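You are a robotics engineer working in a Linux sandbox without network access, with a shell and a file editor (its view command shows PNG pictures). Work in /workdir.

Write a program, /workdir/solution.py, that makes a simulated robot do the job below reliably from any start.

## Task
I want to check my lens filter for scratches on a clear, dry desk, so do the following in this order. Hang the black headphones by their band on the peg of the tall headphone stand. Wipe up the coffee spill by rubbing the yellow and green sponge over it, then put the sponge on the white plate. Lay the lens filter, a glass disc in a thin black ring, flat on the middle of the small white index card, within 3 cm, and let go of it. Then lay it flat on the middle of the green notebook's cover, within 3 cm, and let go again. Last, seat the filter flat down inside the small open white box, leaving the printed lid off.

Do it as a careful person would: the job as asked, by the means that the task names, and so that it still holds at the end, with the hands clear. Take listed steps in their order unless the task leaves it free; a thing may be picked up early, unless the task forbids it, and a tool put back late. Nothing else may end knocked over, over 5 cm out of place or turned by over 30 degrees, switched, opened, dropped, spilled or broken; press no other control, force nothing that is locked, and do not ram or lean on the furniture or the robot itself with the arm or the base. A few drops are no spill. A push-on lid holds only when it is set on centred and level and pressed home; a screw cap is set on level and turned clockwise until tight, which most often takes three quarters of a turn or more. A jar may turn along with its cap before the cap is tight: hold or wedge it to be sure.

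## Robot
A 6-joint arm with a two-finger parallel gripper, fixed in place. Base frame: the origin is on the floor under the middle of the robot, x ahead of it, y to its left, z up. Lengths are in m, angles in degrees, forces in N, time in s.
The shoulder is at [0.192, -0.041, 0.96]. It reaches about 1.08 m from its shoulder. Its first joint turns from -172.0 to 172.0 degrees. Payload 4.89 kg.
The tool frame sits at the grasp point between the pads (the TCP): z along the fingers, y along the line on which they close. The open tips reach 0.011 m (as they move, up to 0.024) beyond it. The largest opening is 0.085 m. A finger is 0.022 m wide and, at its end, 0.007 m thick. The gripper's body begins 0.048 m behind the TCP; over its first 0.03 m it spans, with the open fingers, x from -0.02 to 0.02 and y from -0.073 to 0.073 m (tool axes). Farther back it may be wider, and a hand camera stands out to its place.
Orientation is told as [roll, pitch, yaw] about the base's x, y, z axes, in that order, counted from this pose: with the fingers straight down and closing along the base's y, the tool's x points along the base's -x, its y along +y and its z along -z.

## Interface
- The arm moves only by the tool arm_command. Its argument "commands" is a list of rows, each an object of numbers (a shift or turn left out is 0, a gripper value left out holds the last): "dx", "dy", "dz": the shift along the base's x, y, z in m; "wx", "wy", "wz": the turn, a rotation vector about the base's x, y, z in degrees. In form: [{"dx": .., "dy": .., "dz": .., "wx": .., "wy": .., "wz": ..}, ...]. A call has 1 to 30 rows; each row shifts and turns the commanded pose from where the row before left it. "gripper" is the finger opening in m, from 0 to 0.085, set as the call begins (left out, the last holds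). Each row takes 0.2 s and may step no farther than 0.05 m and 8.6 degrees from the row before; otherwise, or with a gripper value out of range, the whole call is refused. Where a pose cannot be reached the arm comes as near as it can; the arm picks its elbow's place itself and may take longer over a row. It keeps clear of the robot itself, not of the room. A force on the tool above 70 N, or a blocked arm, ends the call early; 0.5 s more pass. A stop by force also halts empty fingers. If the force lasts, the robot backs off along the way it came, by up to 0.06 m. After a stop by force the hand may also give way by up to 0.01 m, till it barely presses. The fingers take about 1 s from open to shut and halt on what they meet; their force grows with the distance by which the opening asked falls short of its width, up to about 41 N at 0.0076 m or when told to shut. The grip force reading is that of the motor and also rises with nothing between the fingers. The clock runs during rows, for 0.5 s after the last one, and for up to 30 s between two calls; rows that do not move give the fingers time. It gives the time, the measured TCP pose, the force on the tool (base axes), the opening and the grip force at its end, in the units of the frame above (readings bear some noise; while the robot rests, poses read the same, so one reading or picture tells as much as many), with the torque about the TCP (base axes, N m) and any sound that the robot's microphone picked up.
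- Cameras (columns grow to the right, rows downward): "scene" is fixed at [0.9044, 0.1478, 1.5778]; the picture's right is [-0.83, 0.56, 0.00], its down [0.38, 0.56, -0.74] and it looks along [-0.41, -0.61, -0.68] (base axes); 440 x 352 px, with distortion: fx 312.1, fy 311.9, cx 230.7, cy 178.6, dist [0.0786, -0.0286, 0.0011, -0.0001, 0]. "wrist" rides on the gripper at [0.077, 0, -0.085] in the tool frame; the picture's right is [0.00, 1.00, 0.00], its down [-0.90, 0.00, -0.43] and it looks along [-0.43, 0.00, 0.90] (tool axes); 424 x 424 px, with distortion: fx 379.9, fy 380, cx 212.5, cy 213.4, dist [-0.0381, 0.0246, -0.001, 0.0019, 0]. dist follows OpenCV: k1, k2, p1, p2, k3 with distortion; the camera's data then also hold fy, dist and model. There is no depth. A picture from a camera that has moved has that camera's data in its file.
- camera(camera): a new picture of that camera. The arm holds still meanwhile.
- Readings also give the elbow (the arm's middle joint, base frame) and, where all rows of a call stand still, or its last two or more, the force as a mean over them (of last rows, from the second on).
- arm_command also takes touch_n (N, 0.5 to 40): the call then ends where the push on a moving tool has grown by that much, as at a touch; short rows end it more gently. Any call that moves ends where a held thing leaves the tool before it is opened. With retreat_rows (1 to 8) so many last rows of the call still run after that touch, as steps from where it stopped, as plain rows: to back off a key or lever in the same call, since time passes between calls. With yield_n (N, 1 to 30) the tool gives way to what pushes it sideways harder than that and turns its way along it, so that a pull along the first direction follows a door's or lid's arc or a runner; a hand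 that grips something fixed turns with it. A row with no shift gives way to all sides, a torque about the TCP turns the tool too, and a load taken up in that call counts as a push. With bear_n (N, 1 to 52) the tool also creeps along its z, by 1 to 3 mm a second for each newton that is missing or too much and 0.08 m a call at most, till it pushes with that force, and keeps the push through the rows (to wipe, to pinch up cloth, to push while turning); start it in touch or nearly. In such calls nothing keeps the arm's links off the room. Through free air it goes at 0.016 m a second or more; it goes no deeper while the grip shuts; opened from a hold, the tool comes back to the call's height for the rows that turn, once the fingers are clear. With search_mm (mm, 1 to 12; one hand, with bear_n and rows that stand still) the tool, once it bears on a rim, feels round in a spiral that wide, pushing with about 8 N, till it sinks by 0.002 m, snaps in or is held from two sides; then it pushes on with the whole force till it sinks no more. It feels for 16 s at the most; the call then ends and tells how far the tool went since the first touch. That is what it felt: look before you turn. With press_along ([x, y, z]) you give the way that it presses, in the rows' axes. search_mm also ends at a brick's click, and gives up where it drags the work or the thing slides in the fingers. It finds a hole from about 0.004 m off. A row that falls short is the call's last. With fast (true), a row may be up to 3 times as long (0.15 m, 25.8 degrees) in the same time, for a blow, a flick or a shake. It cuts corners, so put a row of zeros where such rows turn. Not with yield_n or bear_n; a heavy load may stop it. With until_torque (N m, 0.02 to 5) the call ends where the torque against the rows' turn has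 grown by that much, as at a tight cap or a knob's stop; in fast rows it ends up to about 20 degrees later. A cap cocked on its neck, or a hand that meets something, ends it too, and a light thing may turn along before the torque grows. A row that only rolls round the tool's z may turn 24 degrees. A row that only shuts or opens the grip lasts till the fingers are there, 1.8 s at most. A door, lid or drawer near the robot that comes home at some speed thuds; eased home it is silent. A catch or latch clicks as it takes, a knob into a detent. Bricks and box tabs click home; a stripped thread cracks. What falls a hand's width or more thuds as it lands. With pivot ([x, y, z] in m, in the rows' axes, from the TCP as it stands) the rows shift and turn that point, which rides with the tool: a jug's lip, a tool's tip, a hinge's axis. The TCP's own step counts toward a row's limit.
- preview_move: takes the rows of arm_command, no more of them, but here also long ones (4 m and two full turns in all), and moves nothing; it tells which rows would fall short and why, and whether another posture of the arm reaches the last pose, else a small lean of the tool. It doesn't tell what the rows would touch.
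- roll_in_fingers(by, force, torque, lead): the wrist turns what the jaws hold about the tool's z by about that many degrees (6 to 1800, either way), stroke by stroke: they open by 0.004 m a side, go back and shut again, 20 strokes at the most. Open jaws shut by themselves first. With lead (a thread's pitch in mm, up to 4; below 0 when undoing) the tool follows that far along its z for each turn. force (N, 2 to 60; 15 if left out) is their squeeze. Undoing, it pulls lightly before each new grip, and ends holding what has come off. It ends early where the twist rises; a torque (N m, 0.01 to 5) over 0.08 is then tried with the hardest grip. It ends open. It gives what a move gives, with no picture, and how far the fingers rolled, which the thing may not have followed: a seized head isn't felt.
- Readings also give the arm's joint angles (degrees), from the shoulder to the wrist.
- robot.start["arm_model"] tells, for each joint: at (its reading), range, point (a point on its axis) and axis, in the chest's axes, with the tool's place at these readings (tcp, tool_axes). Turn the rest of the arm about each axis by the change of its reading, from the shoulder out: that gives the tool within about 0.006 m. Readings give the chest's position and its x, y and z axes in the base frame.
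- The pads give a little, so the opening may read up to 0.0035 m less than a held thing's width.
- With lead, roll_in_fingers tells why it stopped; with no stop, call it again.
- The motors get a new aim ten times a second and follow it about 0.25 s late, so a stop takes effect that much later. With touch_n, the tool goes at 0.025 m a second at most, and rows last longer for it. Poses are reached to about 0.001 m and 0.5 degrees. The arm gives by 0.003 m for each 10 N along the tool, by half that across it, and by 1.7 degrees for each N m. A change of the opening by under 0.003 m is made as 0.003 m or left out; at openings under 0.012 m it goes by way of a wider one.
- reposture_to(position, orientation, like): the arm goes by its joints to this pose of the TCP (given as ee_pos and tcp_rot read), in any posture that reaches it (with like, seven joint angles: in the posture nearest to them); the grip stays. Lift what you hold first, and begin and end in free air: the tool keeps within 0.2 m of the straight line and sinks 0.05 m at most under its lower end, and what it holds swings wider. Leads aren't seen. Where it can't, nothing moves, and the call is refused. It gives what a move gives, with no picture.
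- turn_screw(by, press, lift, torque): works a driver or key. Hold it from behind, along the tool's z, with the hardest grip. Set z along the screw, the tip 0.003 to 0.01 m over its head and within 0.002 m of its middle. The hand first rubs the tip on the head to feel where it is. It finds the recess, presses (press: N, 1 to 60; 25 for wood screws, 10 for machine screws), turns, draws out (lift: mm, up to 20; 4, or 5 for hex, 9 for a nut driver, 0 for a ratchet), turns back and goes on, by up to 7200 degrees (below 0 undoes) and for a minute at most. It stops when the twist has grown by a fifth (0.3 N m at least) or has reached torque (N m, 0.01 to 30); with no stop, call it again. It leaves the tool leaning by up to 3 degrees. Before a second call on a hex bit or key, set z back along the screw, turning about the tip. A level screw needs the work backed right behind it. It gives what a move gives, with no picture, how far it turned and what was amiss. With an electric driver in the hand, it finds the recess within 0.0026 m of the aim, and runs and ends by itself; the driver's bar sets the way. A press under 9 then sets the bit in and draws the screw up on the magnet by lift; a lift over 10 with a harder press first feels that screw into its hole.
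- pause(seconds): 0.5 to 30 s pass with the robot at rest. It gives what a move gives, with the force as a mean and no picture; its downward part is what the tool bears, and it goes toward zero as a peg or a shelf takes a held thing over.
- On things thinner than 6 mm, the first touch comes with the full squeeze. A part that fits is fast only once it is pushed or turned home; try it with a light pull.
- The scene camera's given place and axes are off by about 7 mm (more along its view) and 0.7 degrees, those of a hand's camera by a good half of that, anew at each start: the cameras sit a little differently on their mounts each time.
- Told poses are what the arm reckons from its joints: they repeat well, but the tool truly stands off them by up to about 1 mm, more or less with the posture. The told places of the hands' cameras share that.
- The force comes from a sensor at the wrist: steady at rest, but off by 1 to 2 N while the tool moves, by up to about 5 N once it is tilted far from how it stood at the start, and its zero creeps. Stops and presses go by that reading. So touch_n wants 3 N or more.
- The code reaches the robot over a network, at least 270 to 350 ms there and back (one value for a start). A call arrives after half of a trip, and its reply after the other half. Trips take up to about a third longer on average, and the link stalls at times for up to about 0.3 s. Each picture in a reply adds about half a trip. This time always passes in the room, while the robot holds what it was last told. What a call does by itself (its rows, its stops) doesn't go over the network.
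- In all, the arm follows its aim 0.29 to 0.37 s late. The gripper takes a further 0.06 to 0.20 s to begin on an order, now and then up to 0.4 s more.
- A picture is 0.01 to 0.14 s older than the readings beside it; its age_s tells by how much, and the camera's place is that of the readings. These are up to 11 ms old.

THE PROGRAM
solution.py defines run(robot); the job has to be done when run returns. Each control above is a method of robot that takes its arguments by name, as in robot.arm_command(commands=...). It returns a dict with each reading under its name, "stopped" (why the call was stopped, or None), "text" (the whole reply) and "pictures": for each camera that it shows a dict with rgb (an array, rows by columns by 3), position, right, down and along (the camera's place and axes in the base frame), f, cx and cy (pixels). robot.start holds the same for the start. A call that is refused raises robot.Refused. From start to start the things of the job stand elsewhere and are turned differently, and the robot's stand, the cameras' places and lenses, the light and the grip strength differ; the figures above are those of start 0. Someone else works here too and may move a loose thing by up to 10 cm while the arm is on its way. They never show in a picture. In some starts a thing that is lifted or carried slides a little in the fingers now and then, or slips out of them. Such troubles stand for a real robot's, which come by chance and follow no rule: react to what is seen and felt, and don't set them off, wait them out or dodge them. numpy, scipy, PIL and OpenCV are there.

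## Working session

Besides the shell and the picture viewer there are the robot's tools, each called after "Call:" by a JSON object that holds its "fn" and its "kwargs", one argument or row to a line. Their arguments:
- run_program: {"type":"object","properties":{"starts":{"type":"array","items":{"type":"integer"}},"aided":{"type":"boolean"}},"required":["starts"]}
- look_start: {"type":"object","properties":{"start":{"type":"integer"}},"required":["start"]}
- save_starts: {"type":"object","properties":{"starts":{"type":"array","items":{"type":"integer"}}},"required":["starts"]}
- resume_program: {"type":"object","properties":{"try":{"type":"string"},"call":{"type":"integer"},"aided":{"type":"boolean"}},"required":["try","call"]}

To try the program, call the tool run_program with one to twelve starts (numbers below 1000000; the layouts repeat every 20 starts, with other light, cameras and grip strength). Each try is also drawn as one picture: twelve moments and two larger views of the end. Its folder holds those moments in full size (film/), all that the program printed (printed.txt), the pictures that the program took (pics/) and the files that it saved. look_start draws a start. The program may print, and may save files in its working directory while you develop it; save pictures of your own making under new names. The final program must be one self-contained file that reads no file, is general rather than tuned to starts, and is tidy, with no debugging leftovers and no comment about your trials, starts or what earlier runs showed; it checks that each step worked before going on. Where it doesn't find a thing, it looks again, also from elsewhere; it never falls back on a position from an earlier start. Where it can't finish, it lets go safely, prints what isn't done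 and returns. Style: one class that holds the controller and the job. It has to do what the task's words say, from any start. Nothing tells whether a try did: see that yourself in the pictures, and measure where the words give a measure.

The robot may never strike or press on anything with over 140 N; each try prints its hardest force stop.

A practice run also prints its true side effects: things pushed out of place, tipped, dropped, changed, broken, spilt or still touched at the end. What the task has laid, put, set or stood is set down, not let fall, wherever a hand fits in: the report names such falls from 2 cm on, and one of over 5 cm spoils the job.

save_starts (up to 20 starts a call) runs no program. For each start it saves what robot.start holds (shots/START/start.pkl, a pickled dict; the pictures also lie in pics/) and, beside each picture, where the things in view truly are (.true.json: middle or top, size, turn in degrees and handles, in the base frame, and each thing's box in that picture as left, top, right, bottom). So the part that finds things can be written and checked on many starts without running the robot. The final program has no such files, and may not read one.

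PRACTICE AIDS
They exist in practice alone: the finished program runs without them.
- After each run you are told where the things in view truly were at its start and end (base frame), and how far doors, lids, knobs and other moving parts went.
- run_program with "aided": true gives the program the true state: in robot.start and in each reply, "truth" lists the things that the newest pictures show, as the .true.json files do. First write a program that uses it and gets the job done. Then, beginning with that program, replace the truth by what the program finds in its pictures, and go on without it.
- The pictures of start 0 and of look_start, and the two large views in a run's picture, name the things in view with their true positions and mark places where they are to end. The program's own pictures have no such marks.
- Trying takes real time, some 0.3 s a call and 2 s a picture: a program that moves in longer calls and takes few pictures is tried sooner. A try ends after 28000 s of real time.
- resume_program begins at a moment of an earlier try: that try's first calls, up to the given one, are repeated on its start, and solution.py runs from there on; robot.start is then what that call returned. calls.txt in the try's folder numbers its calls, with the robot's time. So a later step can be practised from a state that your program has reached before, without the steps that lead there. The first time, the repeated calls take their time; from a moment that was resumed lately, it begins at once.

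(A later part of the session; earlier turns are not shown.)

```bash
cd /workdir && cat src/30_cam.py src/35_calib.py
```

```text
    # ------------------------------------------------------------------ pictures

    def view_of(self, picture):
        """A picture with its camera's geometry; a wrist picture also knows where the hand hides it."""
        view = Record(
            rgb=np.asarray(picture["rgb"]), told_place=np.array(picture["position"], float),
            told_axes=Rotation.from_matrix([picture[k] for k in ("right", "down", "along")]).as_matrix(),
            matrix=np.array([[picture["f"], 0, picture["cx"]],
                             [0, picture.get("fy", picture["f"]), picture["cy"]], [0, 0, 1.0]]),
            dist=np.array(picture.get("dist", np.zeros(5)), float), tool=self.pose, gap=self.gap,
            load=[], maps={})
        view.place, view.axes = view.told_place, view.told_axes
        return view

    def correct(self, view, error):
        """Sets a wrist view's camera pose, given the error of the camera's mount."""
        view.place = view.told_place + error[:3] @ view.told_axes
        view.axes = Rotation.from_rotvec(error[3:]).as_matrix() @ view.told_axes
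        return view

    def photograph(self):
        picture = self.robot.camera(camera="wrist")["pictures"]["wrist"]
        return self.mask_load(self.correct(self.view_of(picture), self.mount_error))

    def mask_load(self, view):
        """Tells a view what the load hides; a squeezed sponge bulges."""
        if self.held:
            bulge = 1.15 if self.held == "sponge" else 1.0
            view.load, view.maps = [placed(self.hold, bulge * part) for part in self.shapes[self.held].body], {}
        return view

    @staticmethod
    def project(view, points):
        c = (np.asarray(points, float) - view.place) @ view.axes.T
        depth = np.maximum(c[..., 2], 1e-3)
        x, y = c[..., 0] / depth, c[..., 1] / depth
        k1, k2, p1, p2, k3 = view.dist
        r2 = np.minimum(x * x + y * y, 1.0)
        gain = 1 + r2 * (k1 + r2 * (k2 + r2 * k3))
        near = r2 < 1.0
        u = x * gain + near * (2 * p1 * x * y + p2 * (r2 + 2 * x * x))
        v = y * gain + near * (p1 * (r2 + 2 * y * y) + 2 * p2 * x * y)
        m = view.matrix
        return np.clip(np.stack([m[0, 0] * u + m[0, 2], m[1, 1] * v + m[1, 2]], axis=-1), -5e3, 5e3)

    @staticmethod
    def rays(view, pixels):
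        flat = cv2.undistortPoints(np.asarray(pixels, float).reshape(-1, 1, 2), view.matrix, view.dist)[:, 0]
        return unit(np.c_[flat, np.ones(len(flat))] @ view.axes)

    def on_plane(self, view, pixels, height):
        rays = self.rays(view, pixels)
        return view.place + rays * ((height - view.place[2]) / np.minimum(rays[:, 2], -1e-3))[:, None]

    def camera_poses(self, places, target, roll, above_centre=0.0):
        """Tool poses that put the wrist camera at the places, with the target so far above its centre."""
        sight = unit(target - places)
        outward = unit(level(target - self.shoulder))
        down = axes_from(sight, outward + 0.7 * UP)
        a = np.radians(roll)[..., None]
        down = axes_from(sight, down[..., 0] * np.cos(a) + down[..., 1] * np.sin(a))[..., 0]
        b = np.radians(above_centre)
        along, down = sight * np.cos(b) + down * np.sin(b), down * np.cos(b) - sight * np.sin(b)
        axes = np.stack([np.cross(down, along), down, along], axis=-1) @ CAMERA_AXES
        axes = axes_from(axes[..., 2], axes[..., 0])
        return places - axes @ CAMERA_PLACE, axes

    def look_from(self, places, costs, target, rolls=(0, -40, 40), above_centre=3.0):
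        """A picture of the target from the cheapest of the camera places that the arm can take, or None."""
        which, roll = grid(range(len(places)), rolls)
        which = which.astype(int)
        places, axes = self.camera_poses(places[which], target, roll, above_centre)
        room = self.clearance(places, axes, self.gap if self.held else OPEN, self.load_balls())
        costs = costs[which] + np.abs(self.roll_to((places, axes))) / 900 + 10 * np.maximum(0.04 - room, 0)
        if self.held:
            costs += 8 * np.maximum(0.1 - inside_by(self.desk_outline, places), 0)
        for i in [i for i in np.argsort(costs) if room[i] > 0.02][:6]:
            if self.travel((places[i], axes[i])):
                if not self.held and self.gap < 0.06:
                    self.grip(OPEN)
                return self.photograph()
        return None

    def look_at(self, target, distance, unlike=(), slant=0.0, above_centre=3.0):
        """A picture from about that far and that slant, from a side that other views did not take."""
        slants, sides, scales = grid([0.1, 12, 24, 36, 48, 60], np.arange(0, 360, 30), [1.0, 1.25, 1.6])
        away = heading(sides) * np.sin(np.radians(slants))[:, None] + UP * np.cos(np.radians(slants))[:, None]
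        places = target + away * distance * scales[:, None]
        costs = np.abs(slants - slant) / 100 + (scales - 1) + 0.3 * np.linalg.norm(places - self.place, axis=1)
        for view in unlike:
            costs += 2 * np.maximum(0.5 - np.linalg.norm(away - unit(view.place - target), axis=1), 0)
        return self.look_from(places, costs, target, np.arange(-150, 181, 30), above_centre)

    def look_out(self, side, target, rolls=(0, -30, 30)):
        """A picture taken high up and close to the robot, as near as may be to a bearing."""
        offsets, radii = grid(np.arange(-40, 41, 4), [0.38, 0.42, 0.46])
        places = level(self.shoulder) + heading(side + offsets) * radii[:, None] + UP * (self.desk + 0.5)
        return self.look_from(places, np.abs(offsets) / 30 + radii, target, rolls)

    def survey(self, shift=0.0):
        """Pictures of the work area that the scene camera watches."""
        scene = self.view_of(self.robot.start["pictures"]["scene"])
        ahead = bearing(self.on_plane(scene, [scene.matrix[:2, 2]], self.desk)[0] - self.shoulder) + shift
        stations = [(44, 60, 0.58, 0), (34, 38, 0.54, 0), (26, 22, 0.88, -150), (14, 16, 0.52, -60), (4, 8, 0.88, 0),
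                    (0, -6, 0.52, 0), (-10, -28, 0.52, 40), (-16, -26, 0.88, 0), (-26, -44, 0.6, 0)]
        if bearing(turn(-ahead * UP) @ (self.place - self.shoulder)) < 0:
            stations.reverse()
        views = [self.look_out(ahead + side, level(self.shoulder) + heading(ahead + aim) * far + UP * self.desk,
                               (roll, roll - 20, roll + 20)) for side, aim, far, roll in stations]
        return [view for view in views if view]

    def unhidden(self, view):
        """Where a wrist picture shows neither the fingers nor what they hold."""
        if "unhidden" not in view.maps:
            tip = self.tip_length(view.gap)
            parts = [np.stack(grid([-0.012, 0.012], side * (view.gap / 2 + np.array([-0.001, out])), along), axis=-1)
                     for side in (-1, 1) for out, along in ((0.009, [-0.03, tip + 0.001]), (0.03, [-0.06, -0.016]))]
            hidden = self.silhouette(view, [placed(view.tool, part) for part in parts + view.load])
            margin = 9 if self.mount_error.any() else 27
            view.maps["unhidden"] = cv2.dilate(hidden, np.ones((margin, margin), np.uint8)) == 0
        return view.maps["unhidden"]

    @staticmethod
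    def in_front(view, parts):
        return [part for part in parts if ((part - view.place) @ view.axes[2]).min() > 0.015]

    def silhouette(self, view, parts):
        mask = np.zeros(view.rgb.shape[:2], np.uint8)
        for part in parts:
            cv2.fillConvexPoly(mask, cv2.convexHull(np.int32(np.round(self.project(view, part)))), 1)
        return mask

    @staticmethod
    def crossing(place_a, rays_a, place_b, rays_b):
        """Where pairs of rays pass each other, and the angle by which they miss."""
        base, normal = place_b - place_a, np.cross(rays_a, rays_b)
        square = np.maximum(dot(normal, normal), 1e-9)
        depth_a = dot(np.cross(base, rays_b), normal) / square
        depth_b = dot(np.cross(base, rays_a), normal) / square
        points = (place_a + rays_a * depth_a[..., None] + place_b + rays_b * depth_b[..., None]) / 2
        miss = dot(base, normal) / np.sqrt(square) / np.maximum(np.hypot(depth_a, depth_b), 0.1)
        return points, np.where(np.minimum(depth_a, depth_b) > 0.12, miss, 1.0)

    def shared_features(self, views):
        """The features that two views share: each one's first view and ray (in camera axes), and its second."""
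        sift, found, pairs = cv2.SIFT_create(2500, contrastThreshold=0.012), [], []
        for index, view in enumerate(views):
            grey = cv2.cvtColor(view.rgb, cv2.COLOR_RGB2GRAY)
            points, looks = sift.detectAndCompute(grey, np.uint8(self.unhidden(view)))
            if len(points) > 10:
                found.append(Record(index=index, place=view.place, axes=view.axes,
                                    rays=self.rays(view, np.array([point.pt for point in points]) - 0.25),
                                    looks=np.sqrt(looks / looks.sum(axis=1, keepdims=True))))
        for a, b in itertools.combinations(found, 2):
            if np.linalg.norm(a.place - b.place) < 0.08:
                continue
            across = unit(np.cross(b.place - a.place, a.rays))
            likeness = np.where(np.abs(across @ b.rays.T) < 0.035, a.looks @ b.looks.T, 0)
            best, mine = likeness.argmax(axis=1), np.arange(len(a.rays))
            second, first = np.sqrt(np.maximum(1 - np.partition(likeness, -2, axis=1)[:, -2:], 0)).T
            good = (first < 0.78 * second) & (first < 0.36) & (likeness.argmax(axis=0)[best] == mine)
            good &= np.abs(self.crossing(a.place, a.rays, b.place, b.rays[best])[1]) < 0.03
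            if good.sum() >= 6:
                pairs.append((np.full(good.sum(), a.index), a.rays[good] @ a.axes.T,
                              np.full(good.sum(), b.index), b.rays[best[good]] @ b.axes.T))
        if not pairs:
            raise RuntimeError("the pictures of the desk have nothing in common")
        return [np.concatenate(column) for column in zip(*pairs)]

    def calibrate(self, views):
        """Finds the wrist camera's true mount, the desk's height and the places of features.

        Last, each view may shift and turn a little by itself, as the arm's told poses are not exact.
        """
        matches = self.shared_features(views)
        told_places, told_axes = zip_poses([(view.told_place, view.told_axes) for view in views])
        some, on_desk = slice(None, None, len(matches[0]) // 3000 + 1), np.zeros(len(matches[0]), bool)

        def cloud(errors, chosen):
            errors = np.broadcast_to(errors, (len(views), 6))
            places = told_places + (errors[:, None, :3] @ told_axes)[:, 0]
            axes = Rotation.from_rotvec(np.array(errors[:, 3:])).as_matrix() @ told_axes
            a, rays_a, b, rays_b = [column[chosen] for column in matches]
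            return self.crossing(places[a], (rays_a[:, None] @ axes[a])[:, 0],
                                 places[b], (rays_b[:, None] @ axes[b])[:, 0])

        def misfits(errors, desk):
            points, miss = cloud(errors, some)
            return np.r_[miss / 0.001, (points[on_desk[some], 2] - desk) / 0.002]

        x = np.r_[self.mount_error, self.desk]
        for softness in (4.0, 1.0, 1.0):
            x = least_squares(lambda x: np.r_[misfits(x[:6], x[6]), x[:6] / np.repeat([0.004, 0.008], 3)], x,
                              loss="cauchy", f_scale=softness, x_scale=0.005).x
            points, miss = cloud(x[:6], slice(None))
            heights = np.sort(points[(np.abs(miss) < 0.003) & (np.abs(points[:, 2] - self.desk) < 0.25), 2])
            if len(heights) < 20:
                raise RuntimeError("no desk top was seen")
            x[6] = heights[np.argmax(np.searchsorted(heights, heights + 0.006) - np.arange(len(heights)))] + 0.003
            on_desk = (np.abs(points[:, 2] - x[6]) < 0.005) & (np.abs(miss) < 0.003)
        self.mount_error, self.desk = x[:6], float(np.median(points[on_desk, 2]))

        def errors_of(own):
            return self.mount_error + own.reshape(-1, 6) * np.repeat([0.0004, 0.001], 3)

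        on_desk = np.abs(points[:, 2] - self.desk) < 0.02
        errors = errors_of(least_squares(lambda own: np.r_[misfits(errors_of(own), self.desk), own],
                                         np.zeros(6 * len(views)), loss="soft_l1", max_nfev=8).x)
        for view, error in zip(views, errors):
            self.correct(view, error).maps.clear()
        points, miss = cloud(errors, slice(None))
        self.features = points[np.abs(miss) < 0.002]

    def map_clutter(self):
        """Keeps as obstacles the features over the desk that belong to no known thing.

        Tall clutter is taken to go on upward, since pictures seldom show all of it.
        """
        points = thinned(self.features, 0.004)
        points = points[distances(points, self.obstacle_points(clutter=False), 0.03) > 0.02]
        low = points[(points[:, 2] > self.desk + 0.012) & (points[:, 2] < self.desk + 0.13)]
        low = low[cKDTree(low).query_ball_point(low, 0.03, return_length=True) >= 4]
        low = low[inside_by(self.skin_of("headphones"), low) < 0]
        tall = level(points[points[:, 2] >= self.desk + 0.13])
        tall = thinned(tall[cKDTree(tall).query_ball_point(tall, 0.02, return_length=True) >= 5], 0.012)
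        self.clutter = np.vstack([low] + [tall + UP * (self.desk + h) for h in np.arange(0.135, 0.55, 0.02)])
        flat = thinned(self.features[np.abs(self.features[:, 2] - self.desk) < 0.004], 0.004)
        flat = np.vstack([flat[cKDTree(flat).query_ball_point(flat, 0.03, return_length=True) >= 4],
                          self.obstacle_points(clutter=False)])
        self.desk_outline = flat[ConvexHull(flat[:, :2]).vertices]
```

```bash
cd /workdir && cat src/40_find.py
```

```text
    # ------------------------------------------------------------------ finding things

    @staticmethod
    def shaded(view, shade):
        if shade not in view.maps:
            logs = np.log(cv2.GaussianBlur(np.float32(view.rgb), (0, 0), 0.7) + 12)
            view.maps[shade] = logs @ np.float32(SHADES[shade])
        return view.maps[shade]

    def sample(self, view, shade, pixels):
        """A shade's values at an array of pixels, and whether the picture shows them."""
        pixels = np.float32(pixels)
        shown = cv2.remap(np.uint8(self.unhidden(view)), pixels, None, cv2.INTER_NEAREST) > 0
        return cv2.remap(self.shaded(view, shade), pixels, None, cv2.INTER_LINEAR, borderMode=cv2.BORDER_REPLICATE), shown

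    @staticmethod
    def lattice(centre, radius, cell):
        """A square of level places about a centre, in rows along x."""
        steps = np.arange(-round(radius / cell), round(radius / cell) + 1) * cell
        x, y = np.meshgrid(steps, steps)
        return np.stack([x, y, 0 * x], axis=-1) + centre

    def desk_map(self, views, shade, places):
        """The mean of a shade over the views at a lattice of places, and where any view shows it."""
        total, weight = np.zeros((2, *places.shape[:2]), np.float32)
        for view in views:
            values, shown = self.sample(view, shade, self.project(view, places))
            sight = places - view.place
            sharpness = shown * np.abs(sight[..., 2]) ** 2 / dot(sight, sight) ** 3
            total += sharpness * values
            weight += sharpness
        return total / np.maximum(weight, 1e-6), weight > 0

    def without(self, names, views):
        """The views with what these things cover or hide left out."""
        parts = [placed(self.things[name], part) for name in names for part in self.shapes[name].body]
        masked = []
        for view in views:
            covered = cv2.dilate(self.silhouette(view, self.in_front(view, parts)), disc(7))
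            masked.append(changed(view, maps={**view.maps, "unhidden": self.unhidden(view) & (covered == 0)}))
        return masked

    def apart(self, name, views):
        """The views in which to look for a thing: a white one shows no edge where it touches another."""
        return self.without([other for other in self.things if other != name and {name, other} <= WHITE], views)

    def bare_desk_map(self, views, shade, places):
        return self.desk_map(self.without(set(self.things) - {self.held}, views), shade, places)

    def likely_poses(self, shape, views, centre, radius, count, cell=0.004):
        """The poses within a radius at which the shape's footprint stands out most from the desk."""
        size = np.linalg.norm(shape.skin[:, :2], axis=1).max() + 0.025
        places = self.lattice(centre + UP * shape.height, radius + size, cell)
        values, shown = self.desk_map(views, shape.shade, places)
        layers, half = np.float32(np.dstack([values * shown, shown])), int(size / cell)
        yaws, scores = np.arange(0.0, max(shape.turns, 1), 12.0), []
        for yaw in yaws:
            inside = np.zeros((2 * half + 1,) * 2, np.uint8)
            for part in [part for part in shape.parts if part[:, 2].max() < 0.1]:
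                corners = (part @ turn(UP * yaw).T)[:, :2] / cell + half
                cv2.fillConvexPoly(inside, cv2.convexHull(np.int32(np.round(corners))), 1)
            around = (cv2.distanceTransform(1 - inside, cv2.DIST_L2, 3) < 0.02 / cell) & (inside == 0)
            sums = [cv2.filter2D(layers, -1, np.float32(k / k.sum()), borderType=cv2.BORDER_CONSTANT)
                    for k in (inside, around)]
            inner, outer = [s[..., 0] / np.maximum(s[..., 1], 0.01) for s in sums]
            scores.append((inner - outer) * np.clip(2.5 * np.minimum(sums[0][..., 1], sums[1][..., 1]) - 1, 0, 1))
        scores = np.array(scores) * (np.linalg.norm(level(places - centre), axis=-1) <= radius)
        poses = []
        for _ in range(count):
            k, row, column = np.unravel_index(scores.argmax(), scores.shape)
            if scores[k, row, column] < 0.2 * shape.contrast:
                break
            poses.append((places[row, column] - UP * shape.height, turn(UP * yaws[k])))
            alike = np.abs((yaws - yaws[k] + 180) % 360 - 180) < (45 if shape.turns == 360 else 181)
            scores[alike[:, None, None] & (np.linalg.norm(places - places[row, column], axis=-1) < 0.04)] = 0
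        return poses

    def outline(self, view, parts):
        """Points on the outline of convex parts in a view, with their outward normals in the picture."""
        parts = self.in_front(view, parts)
        points, normals = [np.zeros((0, 3))], [np.zeros((0, 2))]
        for part in parts:
            pixels = self.project(view, part)
            ring = cv2.convexHull(np.float32(pixels), returnPoints=False)[:, 0]
            ring = np.r_[ring, ring[0]]
            edges = np.diff(pixels[ring], axis=0)
            lengths = np.r_[0, np.cumsum(np.linalg.norm(edges, axis=1))]
            marks = np.arange(1.0, lengths[-1], max(3.0, lengths[-1] / 150))
            points.append(np.stack([np.interp(marks, lengths, c) for c in part[ring].T], axis=-1))
            normals.append(unit(edges[np.searchsorted(lengths, marks) - 1][:, ::-1] * [1, -1]))
        points, normals = np.vstack(points), np.vstack(normals)
        if len(parts) > 1 and len(points):
            beside = np.float32(self.project(view, points) + 2.5 * normals)[None]
            free = cv2.remap(self.silhouette(view, parts), beside, None, cv2.INTER_NEAREST)[0] == 0
            points, normals = points[free], normals[free]
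        return points, normals

    def edge_offsets(self, view, shape, points, normals, reach):
        """For outline points: how many pixels out the picture's edge lies, its strength, and if it shows."""
        scale = view.matrix[0, 0] / np.linalg.norm(points - view.place, axis=1)
        step = np.maximum(reach * scale / 6, 0.75)
        marks = np.arange(-8, 9)
        pixels = self.project(view, points)[:, None] + (step[:, None] * marks)[..., None] * normals[:, None]
        values, shown = self.sample(view, shape.shade, pixels)
        drop = (values[:, :-4] + values[:, 1:-3] - values[:, 3:-1] - values[:, 4:]) / 2
        best = np.clip((np.minimum(drop, 2 * shape.contrast + 0.2 * drop) * np.exp(-(marks[2:-2] / 6) ** 2)).argmax(axis=1), 1, 11)
        before, peak, after = [drop[np.arange(len(drop)), best + i] for i in (-1, 0, 1)]
        between = np.clip((after - before) / np.maximum(2 * (2 * peak - before - after), 1e-3), -1, 1)
        return (best - 6 + between) * step, np.clip(peak / shape.contrast, 0, 1), shown[:, 4:-4].all(axis=1), scale

    def fit(self, shape, views, pose, freedom=ON_DESK, reaches=CLOSE, stiffness=0.0):
        """Moves a shape till its outline lies on the pictures' edges.

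        The rows of freedom are the small shifts and turns, in the shape's own frame, that it may make;
        stiffness holds it to the pose that it begins with.
        Gives the pose; support: the share of the outline that the pictures bear out; seen: the share that
        the best one shows; merit: over 1 for a fit to be believed; and rank: to choose among such fits.
        """
        def moved(x):
            motion = x @ freedom
            return compose(pose, (motion[:3], turn(motion[3:])))

        support, seen, gone = 0.0, [], np.zeros(len(freedom))
        for reach in reaches:
            slopes, offsets, weights, borne, seen = [], [], [], [], []
            for view in views:
                points, normals = self.outline(view, [placed(pose, part) for part in shape.parts])
                if not len(points):
                    continue
                offset, strength, shown, scale = self.edge_offsets(view, shape, points, normals, reach)
                seen.append(shown.mean())
                own, pixels = within(pose, points[shown]), self.project(view, points[shown])
                slopes.append(np.stack([dot(self.project(view, placed(moved(x), own)) - pixels, normals[shown])
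                                        for x in np.eye(len(freedom))], axis=-1))
                offsets.append(offset[shown])
                closeness = 1 / (1 + (offset / np.maximum(0.4 * reach * scale, 1.0)) ** 2)
                weights.append((strength ** 2 * closeness)[shown])
                borne.append((strength * (np.abs(offset) < np.maximum(0.0025 * scale, 1.6)))[shown])
            if sum(map(len, offsets)) < 15:
                return Record(shape=shape, pose=pose, support=0.0, seen=0.0, merit=0.0, rank=0.0)
            slopes, offsets, weights = np.vstack(slopes), np.concatenate(offsets), np.concatenate(weights)
            support = np.concatenate(borne).mean()
            weighted = slopes.T * weights
            change = np.linalg.solve(weighted @ slopes + (0.3 + stiffness) * np.eye(len(freedom)),
                                     weighted @ offsets - stiffness * gone)
            pose, gone = moved(change), gone + change
        return Record(shape=shape, pose=pose, support=support, seen=max(seen),
                      merit=support * min(max(seen) / 0.5, 1.0) / shape.least, rank=support * (1 - 0.15 / sum(seen)))

    def views_showing(self, views, point):
        return [view for view in views if self.sample(view, "black", self.project(view, point)[None, None])[1][0, 0]]

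    def surface_under(self, place):
        """The name of the uppermost thing at a place that others may lie on, or None for the bare desk."""
        names = [name for name, (x, y, _) in SURFACES.items()
                 if name in self.things and np.all(np.abs(within(self.things[name], place)[:2]) < (x, y))]
        return max(names, key=lambda name: SURFACES[name][2], default=None)

    def at_rest(self, name, pose):
        """A thing's pose when it lies level on whatever is under that place."""
        base = self.surface_under(pose[0]) if name in ("filter", "sponge") else None
        return level(pose[0]) + UP * (self.desk + (SURFACES[base][2] if base else 0.0)), turn(UP * bearing(pose[1][:, 0]))

    def is_propped(self, name, pose):
        """Whether a thing in that pose is tilted, or higher than what is known to lie under it."""
        return pose[1][2, 2] < np.cos(np.radians(5)) or pose[0][2] > self.at_rest(name, pose)[0][2] + 0.004

    def shape_at(self, name, pose):
        """What a thing looks like when it lies in that pose."""
        if name == "filter":
            base = "mixed" if self.is_propped(name, pose) else self.surface_under(pose[0])
            return changed(SHAPES[name], **dict(zip(("shade", "contrast", "least"), RING_LOOKS[base])))
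        return self.shapes[name]

    def adopt(self, name, fit):
        self.things[name], self.shapes[name] = fit.pose, fit.shape

    def fit_stand(self, views, pose):
        """Fits the stand's round foot first, and then the way that its peg points."""
        shape = SHAPES["stand"]
        place = self.fit(changed(shape, parts=[STAND_FOOT]), views, pose).pose[0]
        facings = [turn(UP * (bearing(place - self.shoulder) + off)) for off in range(-80, 81, 20)]
        fits = [self.fit(shape, views, (place, axes), reaches=(0.01, 0.004)) for axes in facings]
        return self.fit(shape, views, (place, max(fits, key=lambda fit: fit.support).pose[1]))

    def fits_near(self, name, views, pose, may_lean):
        """Fits of a thing near a pose, for each way that it may lie.

        It leans only if that fits much better, and in the box only if it reaches up to the rim.
        """
        if name == "stand":
            return [self.fit_stand(views, pose)]
        shapes = [SHAPES[name], OVERTURNED[name]] if name in OVERTURNED else [self.shape_at(name, pose)]
        fits = [best_of([self.fit(shape, views, pose, reaches=reaches) for reaches in (CLOSE, WIDE)])
                for shape in shapes]
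        for flat in list(fits) if may_lean else []:
            shape = self.shape_at(name, raised(flat.pose, 0.01)) if name == "filter" else flat.shape
            fit = self.fit(shape, views, flat.pose, ANY_WAY, np.repeat([0.016, 0.012, 0.008, 0.005, 0.003], 2))
            sunk = (self.surface_under(fit.pose[0]) == "box"
                    and placed(fit.pose, shape.skin)[:, 2].max() < self.desk + BOX_HEIGHT + 0.001)
            if fit.support > flat.support + 0.08 and self.is_propped(name, fit.pose) and not sunk:
                fits.append(fit)
        return fits

    def search(self, name, views, centre, radius, count=5, may_lean=False, least=1.0):
        """The best fit of a thing that lies within a radius of a place, or None.

        In the box's shadow the filter hardly stands out, so it is tried all over the box.
        """
        fits, views = [], self.apart(name, views)
        poses = self.likely_poses(SHAPES[name], views, level(centre) + UP * self.desk, radius, count)
        if name == "filter" and "box" in self.things:
            places = placed(self.things["box"], np.transpose(grid(np.linspace(-0.03, 0.03, 5), [-0.014, 0, 0.014], [0])))
            poses += [(place, np.eye(3)) for place in places if np.linalg.norm(level(place - centre)) < radius]
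        for pose in [self.at_rest(name, pose) for pose in poses]:
            fits += self.fits_near(name, self.views_showing(views, pose[0]), pose, may_lean)
            if any(fit.seen > 0.8 and fit.support > 0.92 for fit in fits):
                break
        return best_of([fit for fit in fits if fit.merit > least])

    def notice(self, name, views, radius=0.14):
        """Brings a thing's pose up to date. Gives how far it has moved, or None if the views don't show it."""
        before = self.things[name]
        fit = self.fit(self.shape_at(name, before), self.apart(name, views), before)
        may_lean = name in CARRIED and len(views) > 1
        if fit.merit < 1.15 or (name == "filter" and fit.support < 0.8) or (may_lean and self.is_propped(name, before)):
            other = self.search(name, views, before[0], radius, may_lean=may_lean)
            fit = other if other and (other.rank > fit.rank or fit.merit <= 1) else fit
        if fit.merit <= 1:
            return None
        self.adopt(name, fit)
        period = max(fit.shape.turns, 1)
        swing = np.linalg.norm(turn_of(fit.pose[1] @ before[1].T)) % period
        return np.linalg.norm(fit.pose[0] - before[0]) + 0.001 * min(swing, period - swing)

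    def still_there(self, name, view, least=0.55):
        """Whether a close view, as far as it shows a thing's place, finds it there; refines its pose if so."""
        pose = self.things[name]
        fit = self.fit(self.shape_at(name, pose), self.apart(name, [view]), pose, stiffness=0.5)
        if fit.seen > 0.1 and fit.support < least:
            return False
        self.things[name] = fit.pose
        return True

    def search_desk(self, names, views):
        """Looks for things anywhere within the arm's reach; gives the names of those not found.

        A white thing that is doubtful at first is sought once more, apart from the others.
        """
        def seek(name, least):
            fit = self.search(name, views, self.shoulder, 1.1, 5 if name == "stand" else 50, least=least)
            self.things.pop(name, None)
            return fit

        fits = {name: seek(name, 0.8 if name in WHITE else 1.0) for name in names}
        for name in filter(fits.get, names):
            self.adopt(name, fits[name])
        for name in sorted(WHITE.intersection(filter(fits.get, names)), key=lambda name: fits[name].merit):
            fit = fits[name] if fits[name].merit > 1.25 else seek(name, 1.0)
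            if fit:
                self.adopt(name, fit)
        return [name for name in names if name not in self.things]

    def find(self, name, distance=0.3):
        """Looks for a thing where it was last, then from farther off, then everywhere; gives the views.

        What the hand carries may have fallen and lie propped up, so that is looked at from two sides.
        """
        views, wanted = [], 2 if name in CARRIED else 1
        for far in [distance] * wanted + [0.42, 0.5]:
            views += filter(None, [self.look_at(self.things[name][0], far, views,
                                                above_centre=16.0 if self.held else 5.0)])
            if len(views) >= wanted and self.notice(name, views[-2:], 0.14 if far == distance else 0.3) is not None:
                return views[-2:]
        views = self.survey()
        if self.search_desk([name], views):
            raise RuntimeError(f"the {name} can no longer be seen")
        return views

    def take_stock(self):
        """Finds the desk, the things of the job and what stands in the way."""
        views, missing = [], list(SHAPES)
        for shift in (0.0, 13.0, -13.0):
            views += self.survey(shift)
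            self.calibrate(views)
            missing = self.search_desk(missing, views)
            if not missing:
                break
        else:
            raise RuntimeError("not found: " + ", ".join(missing))
        ends = [self.things[name][0] + 0.2 * UP for name in ("stand", "headphones")]
        targets = [ends[0] + f * (ends[1] - ends[0]) for f in (0.15, 0.85)]
        sides = [bearing(targets[0] - self.shoulder) + offset for offset in (4, -28)]
        for side, target in [(0, 0), (0, 1), (1, 1), (1, 0)]:
            views += filter(None, [self.look_out(sides[side], targets[target])])
        self.calibrate(views)
        stand = self.search("stand", views[-4:], self.things["stand"][0], 0.14, 2)
        if stand:
            self.things["stand"] = stand.pose
        self.map_clutter()
        return views
```

```bash
cd /workdir && cat src/50_hand.py src/60_head.py
```

```text
    # ------------------------------------------------------------------ picking up and setting down

    @staticmethod
    def leaning(forward, lean):
        """Tool axes with the camera on the forward side, the hand leaning that way by so many degrees."""
        a = np.radians(lean)[..., None]
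        return axes_from(-UP * np.cos(a) - forward * np.sin(a), forward)

    def line_up(self, name, plan):
        """Hovers over a grasp of the thing, planning anew till a look finds it where it was."""
        for _ in range(6):
            grasp = plan()
            if grasp is None:
                return None
            hover = backed(compose(self.things[name], grasp.own), grasp.hover)
            moved = self.notice(name, [self.photograph()]) if self.travel(hover, gripper=OPEN) else None
            if moved is None:
                self.find(name)
            elif moved < 0.01:
                return grasp
        raise RuntimeError(f"the hand could not be lined up with the {name}")

    def close_on(self, name, squeeze, widths):
        """Shuts the fingers if the thing lies between them; tells whether they hold the expected width."""
        if not self.still_there(name, self.photograph(), 0.55 if name == "filter" else 0.42):
            return False
        self.open_gap = self.gap
        self.grip(squeeze)
        if widths[0] < self.gap < widths[1] and self.reply["gripper_force"] > 3:
            self.held, self.hold, self.held_gap = name, compose(inverse(self.pose), self.things[name]), self.gap
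        return self.held == name

    def take(self, name, grasp, opening, squeeze, widths, lift):
        """Grips the thing that the hand hovers over and lifts it; tells whether it came along."""
        goal = compose(self.things[name], grasp.own)
        self.grip(opening)
        if self.follow([backed(goal, 0.07)]) and self.follow([goal], 0.01, touch_n=7):
            if self.close_on(name, squeeze, widths):
                self.shift(lift * UP, 0.01)
        if not self.held:
            self.grip(opening)
            self.follow([backed(goal, grasp.hover)], 0.015)
        return self.held == name

    def load_is_lost(self):
        """Tells whether the load has just left the fingers; it is then taken to lie under them."""
        if not self.held or (self.reply["gripper_force"] > 2 and self.gap > self.held_gap / 2):
            return False
        self.things[self.held] = self.at_rest(self.held, compose(self.pose, self.hold))
        self.held = None
        return True

    def lower(self, most, touch=3.0, step=0.004):
        """Sinks till something bears the hand or its load; tells whether that happened."""
        self.shift(-most * UP, step, touch_n=touch)
        return "force" in (self.reply["stopped"] or "")

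    def press_through(self, poses, force, step):
        """Bears down on what the hand or its load touches, and moves level through the poses."""
        pressing = dict(bear_n=force, press_along=[0.0, 0.0, -1.0])
        self.command(np.zeros((3, 6)), **pressing)
        self.follow([(level(place) + UP * self.place[2], axes) for place, axes in poses], step, **pressing)

    def let_go(self, opening):
        if self.held:
            self.things[self.held] = compose(self.pose, self.hold)
        self.held = None
        self.grip(opening)

    def put_back(self):
        """Sets the load, if there is one, down where it was picked up."""
        for _ in range(2):
            if self.held and self.travel(raised(compose(self.things[self.held], inverse(self.hold)), 0.05)):
                self.set_down(0.07)
        if self.held:
            raise RuntimeError(f"the {self.held} cannot be put back")

    def set_down(self, most):
        """Lowers the load onto whatever lies under it, and lets go."""
        self.lower(most, 4.0)
        self.lay_down(self.open_gap)

    def lay_down(self, opening):
        """Lets go of a load that rests on a level surface, and draws the hand back."""
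        name = self.held
        self.let_go(opening)
        if name:
            self.things[name] = self.at_rest(name, self.things[name])
        self.shift(-0.1 * self.axes[:, 2], 0.012)

    def check_hold(self, view):
        """Measures how the load sits between the fingers; gives the share of its outline that is borne out."""
        bare = changed(view, load=[], maps={})
        centre, axes = inverse(self.hold)
        shifts = [[*way, 0, 0, 0] for way in (axes * [0.001, 0.0003, 0.001]).T]
        turns = [[*np.cross(centre, np.radians(way)), *way] for way in (axes * [0.2, 1.0, 0.4]).T]
        fit = self.fit(self.shapes[self.held], [bare], compose(self.pose, self.hold), np.array(shifts + turns),
                       stiffness=3.0)
        if fit.support > 0.3:
            self.hold = compose(inverse(self.pose), fit.pose)
        return fit.support

    # ------------------------------------------------------------------ headphones

    def hang_poses(self, grasps, tilt, swing):
        """The tool's poses with the headphones on the peg, just over it and in front of it, and on leaving."""
        upright = np.array([[0.0, 0.0, -1.0], [0.0, 1.0, 0.0], [1.0, 0.0, 0.0]])
        crown = np.array([-0.004, 0.0, PEG_HEIGHT + PEG_RADIUS]), turn(UP * swing) @ turn([0, tilt, 0]) @ upright
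        on = compose(compose(compose(self.things["stand"], crown), inverse(self.shapes["headphones"].crown)), grasps)
        over = raised(on, 0.028)
        return Record(on=on, over=over, front=(over[0] - 0.09 * self.things["stand"][1][:, 0], over[1]),
                      leaving=[backed(on, 0.045), raised(backed(on, 0.115), 0.035)])

    def best_hangs(self, grasps):
        """For each grasp the cost of its best way of hanging, with that way's tilt and swing."""
        ways, costs = np.transpose(grid([2, 7, 12, 17], [0, -10, 10])), []
        for tilt, swing in ways:
            poses = self.hang_poses(grasps, tilt, swing)
            by_stand, elsewhere = [np.min([self.clearance(*pose, gap=BAND_OPENING, skip=skip)
                                           for pose in (poses.on, poses.over, poses.front, *poses.leaving)], axis=0)
                                   for skip in (["headphones"], ["headphones", "stand"])]
            cost = (tilt ** 2 + swing ** 2) / 300 + 60 * np.maximum(0.015 - by_stand, 0) + 40 * np.maximum(0.04 - elsewhere, 0)
            costs.append(np.where((by_stand > 0.004) & (elsewhere > 0.018), cost, np.inf))
        return np.min(costs, axis=0), ways[np.argmin(costs, axis=0)]

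    def band_grasps(self):
        """Grasps of the padded band, in the lying headphones' frame, from which they can be hung."""
        angle, lean = grid([-46, -38, 40, 48, 56], np.arange(-24, 41, 8))
        shape, (middle, along) = self.shapes["headphones"], band_point(angle)
        middle, along = placed(shape.rest, middle), along @ shape.rest[1].T
        axes = self.leaning(unit(level(along)) * -np.sign(angle)[:, None], lean)
        places = middle - axes[..., 2] * np.maximum(0.006, 0.036 - middle[:, 2])[:, None]
        balls = self.hand_balls(BAND_OPENING)
        centres = places[:, None] + balls[:, :3] @ axes.transpose(0, 2, 1)
        past_cups = np.min(distances(centres, shape.cup_skin, 0.1) - balls[:, 3], axis=1)
        costs, ways = self.best_hangs((places, axes))
        costs += (lean / 40) ** 2 + 50 * np.maximum(0.03 - past_cups, 0)
        usable = np.isfinite(costs) & (past_cups > 0.008)
        return Record(own=(places[usable], axes[usable]), costs=costs[usable], ways=ways[usable])

    def room_to_take(self, lying, grasps, opening, lift):
        """The room for each of the grasps (columns) with the headphones lying in each of the poses (rows)."""
        poses = compose((lying[0][:, None], lying[1][:, None]), grasps)
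        room = [self.clearance(*pose, gap=gap, skip=["headphones"])
                for pose, gap in ((poses, opening), (backed(poses, 0.1), OPEN), (raised(poses, lift), opening))]
        return np.min(room, axis=0).reshape(poses[0].shape[:2])

    def band_costs(self, grasps, lying):
        """What each grasp (columns) costs when the headphones lie in each of the poses (rows)."""
        room = self.room_to_take(lying, grasps.own, BAND_OPENING, 0.06)
        joints = self.posture(*compose((lying[0][:, None], lying[1][:, None]), grasps.own)).joints
        hanging = self.posture(*self.hang_poses(grasps.own, 6, 0).on).joints
        costs = (grasps.costs + 50 * np.maximum(0.03 - room, 0) + np.maximum(30 - joints[..., 2], 0) / 30
                 + ((hanging[:, 5] - joints[..., 5]) / 200) ** 2)
        return np.where(room > 0.008, costs, np.inf)

    def way_to_peg(self, start, front, load):
        """Waypoints that raise the headphones upright at once and bring them to the peg from above.

        That lifts their lead over the things on the desk instead of dragging it through them.
        """
        rise, share, draw_in, facing = grid([1.0, 0.5, 0.0], [0.0, 0.15, 0.3, 0.5], np.arange(0, 0.25, 0.04), [0, 1])
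        for i in np.argsort(draw_in + 0.3 * share - 0.3 * rise):
            top = front[0] + CARRY_RISE * rise[i] * (UP - 0.3 * self.things["stand"][1][:, 0]), front[1]
            place = level(start[0] + share[i] * (top[0] - start[0])) + UP * top[0][2]
            swing = facing[i] * (bearing(place - self.shoulder) - bearing(top[0] - self.shoulder))
            via = place - draw_in[i] * unit(level(place - self.shoulder)), turn(UP * swing) @ top[1]
            if self.clearance(*via, 0.015, load, ["headphones"])[0] > 0.02:
                leeway, room = self.leeway([start, via, top, front], 0.015, load, ["headphones"])
                if leeway > -0.01 and room.min() > 0:
                    return [via, top]
        return None

    def plan_band_grasp(self):
        grasps, lying = self.band_grasps(), self.things["headphones"]
        costs = self.band_costs(grasps, zip_poses([lying]))[0]
        for i in [i for i in np.argsort(costs) if np.isfinite(costs[i])][:6]:
            own = picked(grasps.own, i)
            if self.way_to_peg(raised(compose(lying, own), 0.06), self.hang_poses(own, *grasps.ways[i]).front,
                               self.load_balls("headphones", inverse(own))):
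                return Record(own=own, hover=0.1, hang=grasps.ways[i])
        return None

    def plan_moving(self):
        """A grasp of an ear cup, and a free place close by where the band lies well for the hand."""
        lying, shape = self.things["headphones"], self.shapes["headphones"]
        cup, side, lean = grid([0, 1], [-1, 1], np.arange(-30, 31, 10))
        cups = CUPS[cup.astype(int)]
        axes = self.leaning(unit(level(heading(cups[:, 3]) @ shape.rest[1].T)) * side[:, None], lean)
        own = placed(shape.rest, cups[:, :3]) - 0.018 * axes[..., 2], axes
        x, y, angle = grid(np.arange(-0.15, 0.16, 0.025), np.arange(-0.15, 0.16, 0.025), np.arange(-160, 161, 20))
        goals = lying[0] + np.c_[x, y, 0 * x], turn(angle[:, None] * UP) @ lying[1]
        footprint = thinned(level(shape.skin), 0.015)
        spots = level(goals[0][:, None] + footprint @ goals[1].transpose(0, 2, 1))
        free = distances(spots, level(self.obstacle_points(["headphones"])), 0.03).min(axis=1)
        effort = 50 * (0.03 - free) + 4 * np.hypot(x, y) + np.abs(angle) / 200
        usable = (free > 0.008) & (inside_by(self.desk_outline, spots).min(axis=1) > 0.03)
        goals, effort = picked(goals, usable), effort[usable]
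        room = np.minimum(*[self.room_to_take(pose, own, CUP_OPENING, 0.035) for pose in (zip_poses([lying]), goals)])
        costs = effort + self.band_costs(self.band_grasps(), goals).min(axis=1, initial=np.inf)
        costs = np.where(room > 0.015, costs[:, None] + (lean / 30) ** 2 + 50 * np.maximum(0.04 - room, 0), np.inf)
        for best in np.argsort(costs, axis=None)[:min(200, np.isfinite(costs).sum())]:
            goal, grasp = [picked(poses, i) for poses, i in zip((goals, own), np.unravel_index(best, costs.shape))]
            ends = [raised(compose(pose, grasp), 0.035) for pose in (lying, goal)]
            last_joint = self.posture(*zip_poses(ends)).joints[:, 5]
            load = self.load_balls("headphones", inverse(grasp))
            if (abs(last_joint[1] - last_joint[0]) < 185
                    and self.clearance(*self.through(ends, 0.015, 5.0), 0.045, load, ["headphones"]).min() > 0.004):
                return Record(own=grasp, hover=0.11, goal=goal)
        return None

    def move_headphones(self):
        """Lifts the headphones by a cup and lays them where the hand can get at their band."""
        grasp = self.line_up("headphones", self.plan_moving)
        if grasp is None:
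            raise RuntimeError("the headphones lie where the hand cannot take them")
        if self.take("headphones", grasp, CUP_OPENING, 0.0, (0.028, 0.055), 0.035):
            self.follow([raised(compose(grasp.goal, grasp.own), 0.035)], 0.015, 4.0)
            if self.held:
                self.lower(0.045, 6.0)
            self.lay_down(CUP_OPENING)
        self.find("headphones")

    def face_peg(self, hang):
        """Carries the headphones to the front of the peg; tells whether it is seen where it was."""
        front = self.hang_poses(inverse(self.hold), *hang).front
        way = self.way_to_peg(self.pose, front, self.load_balls())
        if not (way and self.follow(way, 0.025, 5.0) and self.follow([front], 0.01, touch_n=6)):
            return False
        view = self.photograph()
        self.check_hold(view)
        lip = self.fit(LIP, [self.mask_load(view)], self.things["stand"], ON_DESK[:2] * [[0.3], [1.0]], stiffness=1.0)
        if lip.support > LIP.least:
            self.things["stand"] = lip.pose
        return lip.support > LIP.least

    def put_on_peg(self, hang):
        """Passes the held band over the peg, lowers it till the peg bears it, and lets go."""
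        for _ in range(3):
            poses = self.hang_poses(inverse(self.hold), *hang)
            if self.follow([poses.front], 0.01, 3.0) and self.follow([poses.over], 0.01, touch_n=5):
                if self.lower(0.045) and self.held and abs(self.place[2] - poses.on[0][2]) < 0.016:
                    self.let_go(BAND_OPENING)
                    self.follow(poses.leaving, 0.015)
                    return True
                self.follow([poses.over], 0.01)
            self.follow([poses.front], 0.01)
            if not self.held:
                break
            self.check_hold(self.photograph())
        return False

    def hang_on_peg(self):
        """Whether a look at the stand shows the headphones hanging there."""
        shape, peg_top = self.shapes["headphones"], placed(self.things["stand"], UP * (PEG_HEIGHT + PEG_RADIUS))
        pivot = within(self.things["headphones"], peg_top)
        swings = [[*np.cross(pivot, np.radians(way)), *way] for way in np.eye(3)]
        fit = self.fit(shape, [self.photograph()], self.things["headphones"], np.vstack([ANY_WAY[:3], swings]),
                       (0.02, 0.012, 0.012, 0.008, 0.005, 0.003), stiffness=1.0)
        self.things["headphones"] = fit.pose
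        return fit.support > 0.3 and np.linalg.norm(placed(fit.pose, shape.crown[0]) - peg_top) < 0.035

    def hang_headphones(self):
        for _ in range(5):
            grasp = self.line_up("headphones", self.plan_band_grasp)
            if grasp is None:
                self.move_headphones()
                continue
            if self.take("headphones", grasp, BAND_OPENING, 0.0, (0.008, 0.024), 0.06):
                self.check_hold(self.photograph())
                if self.face_peg(grasp.hang) and self.put_on_peg(grasp.hang) and self.hang_on_peg():
                    return
                self.put_back()
                self.find("stand", 0.4)
            self.find("headphones")
        raise RuntimeError("the headphones would not go onto the peg")
```

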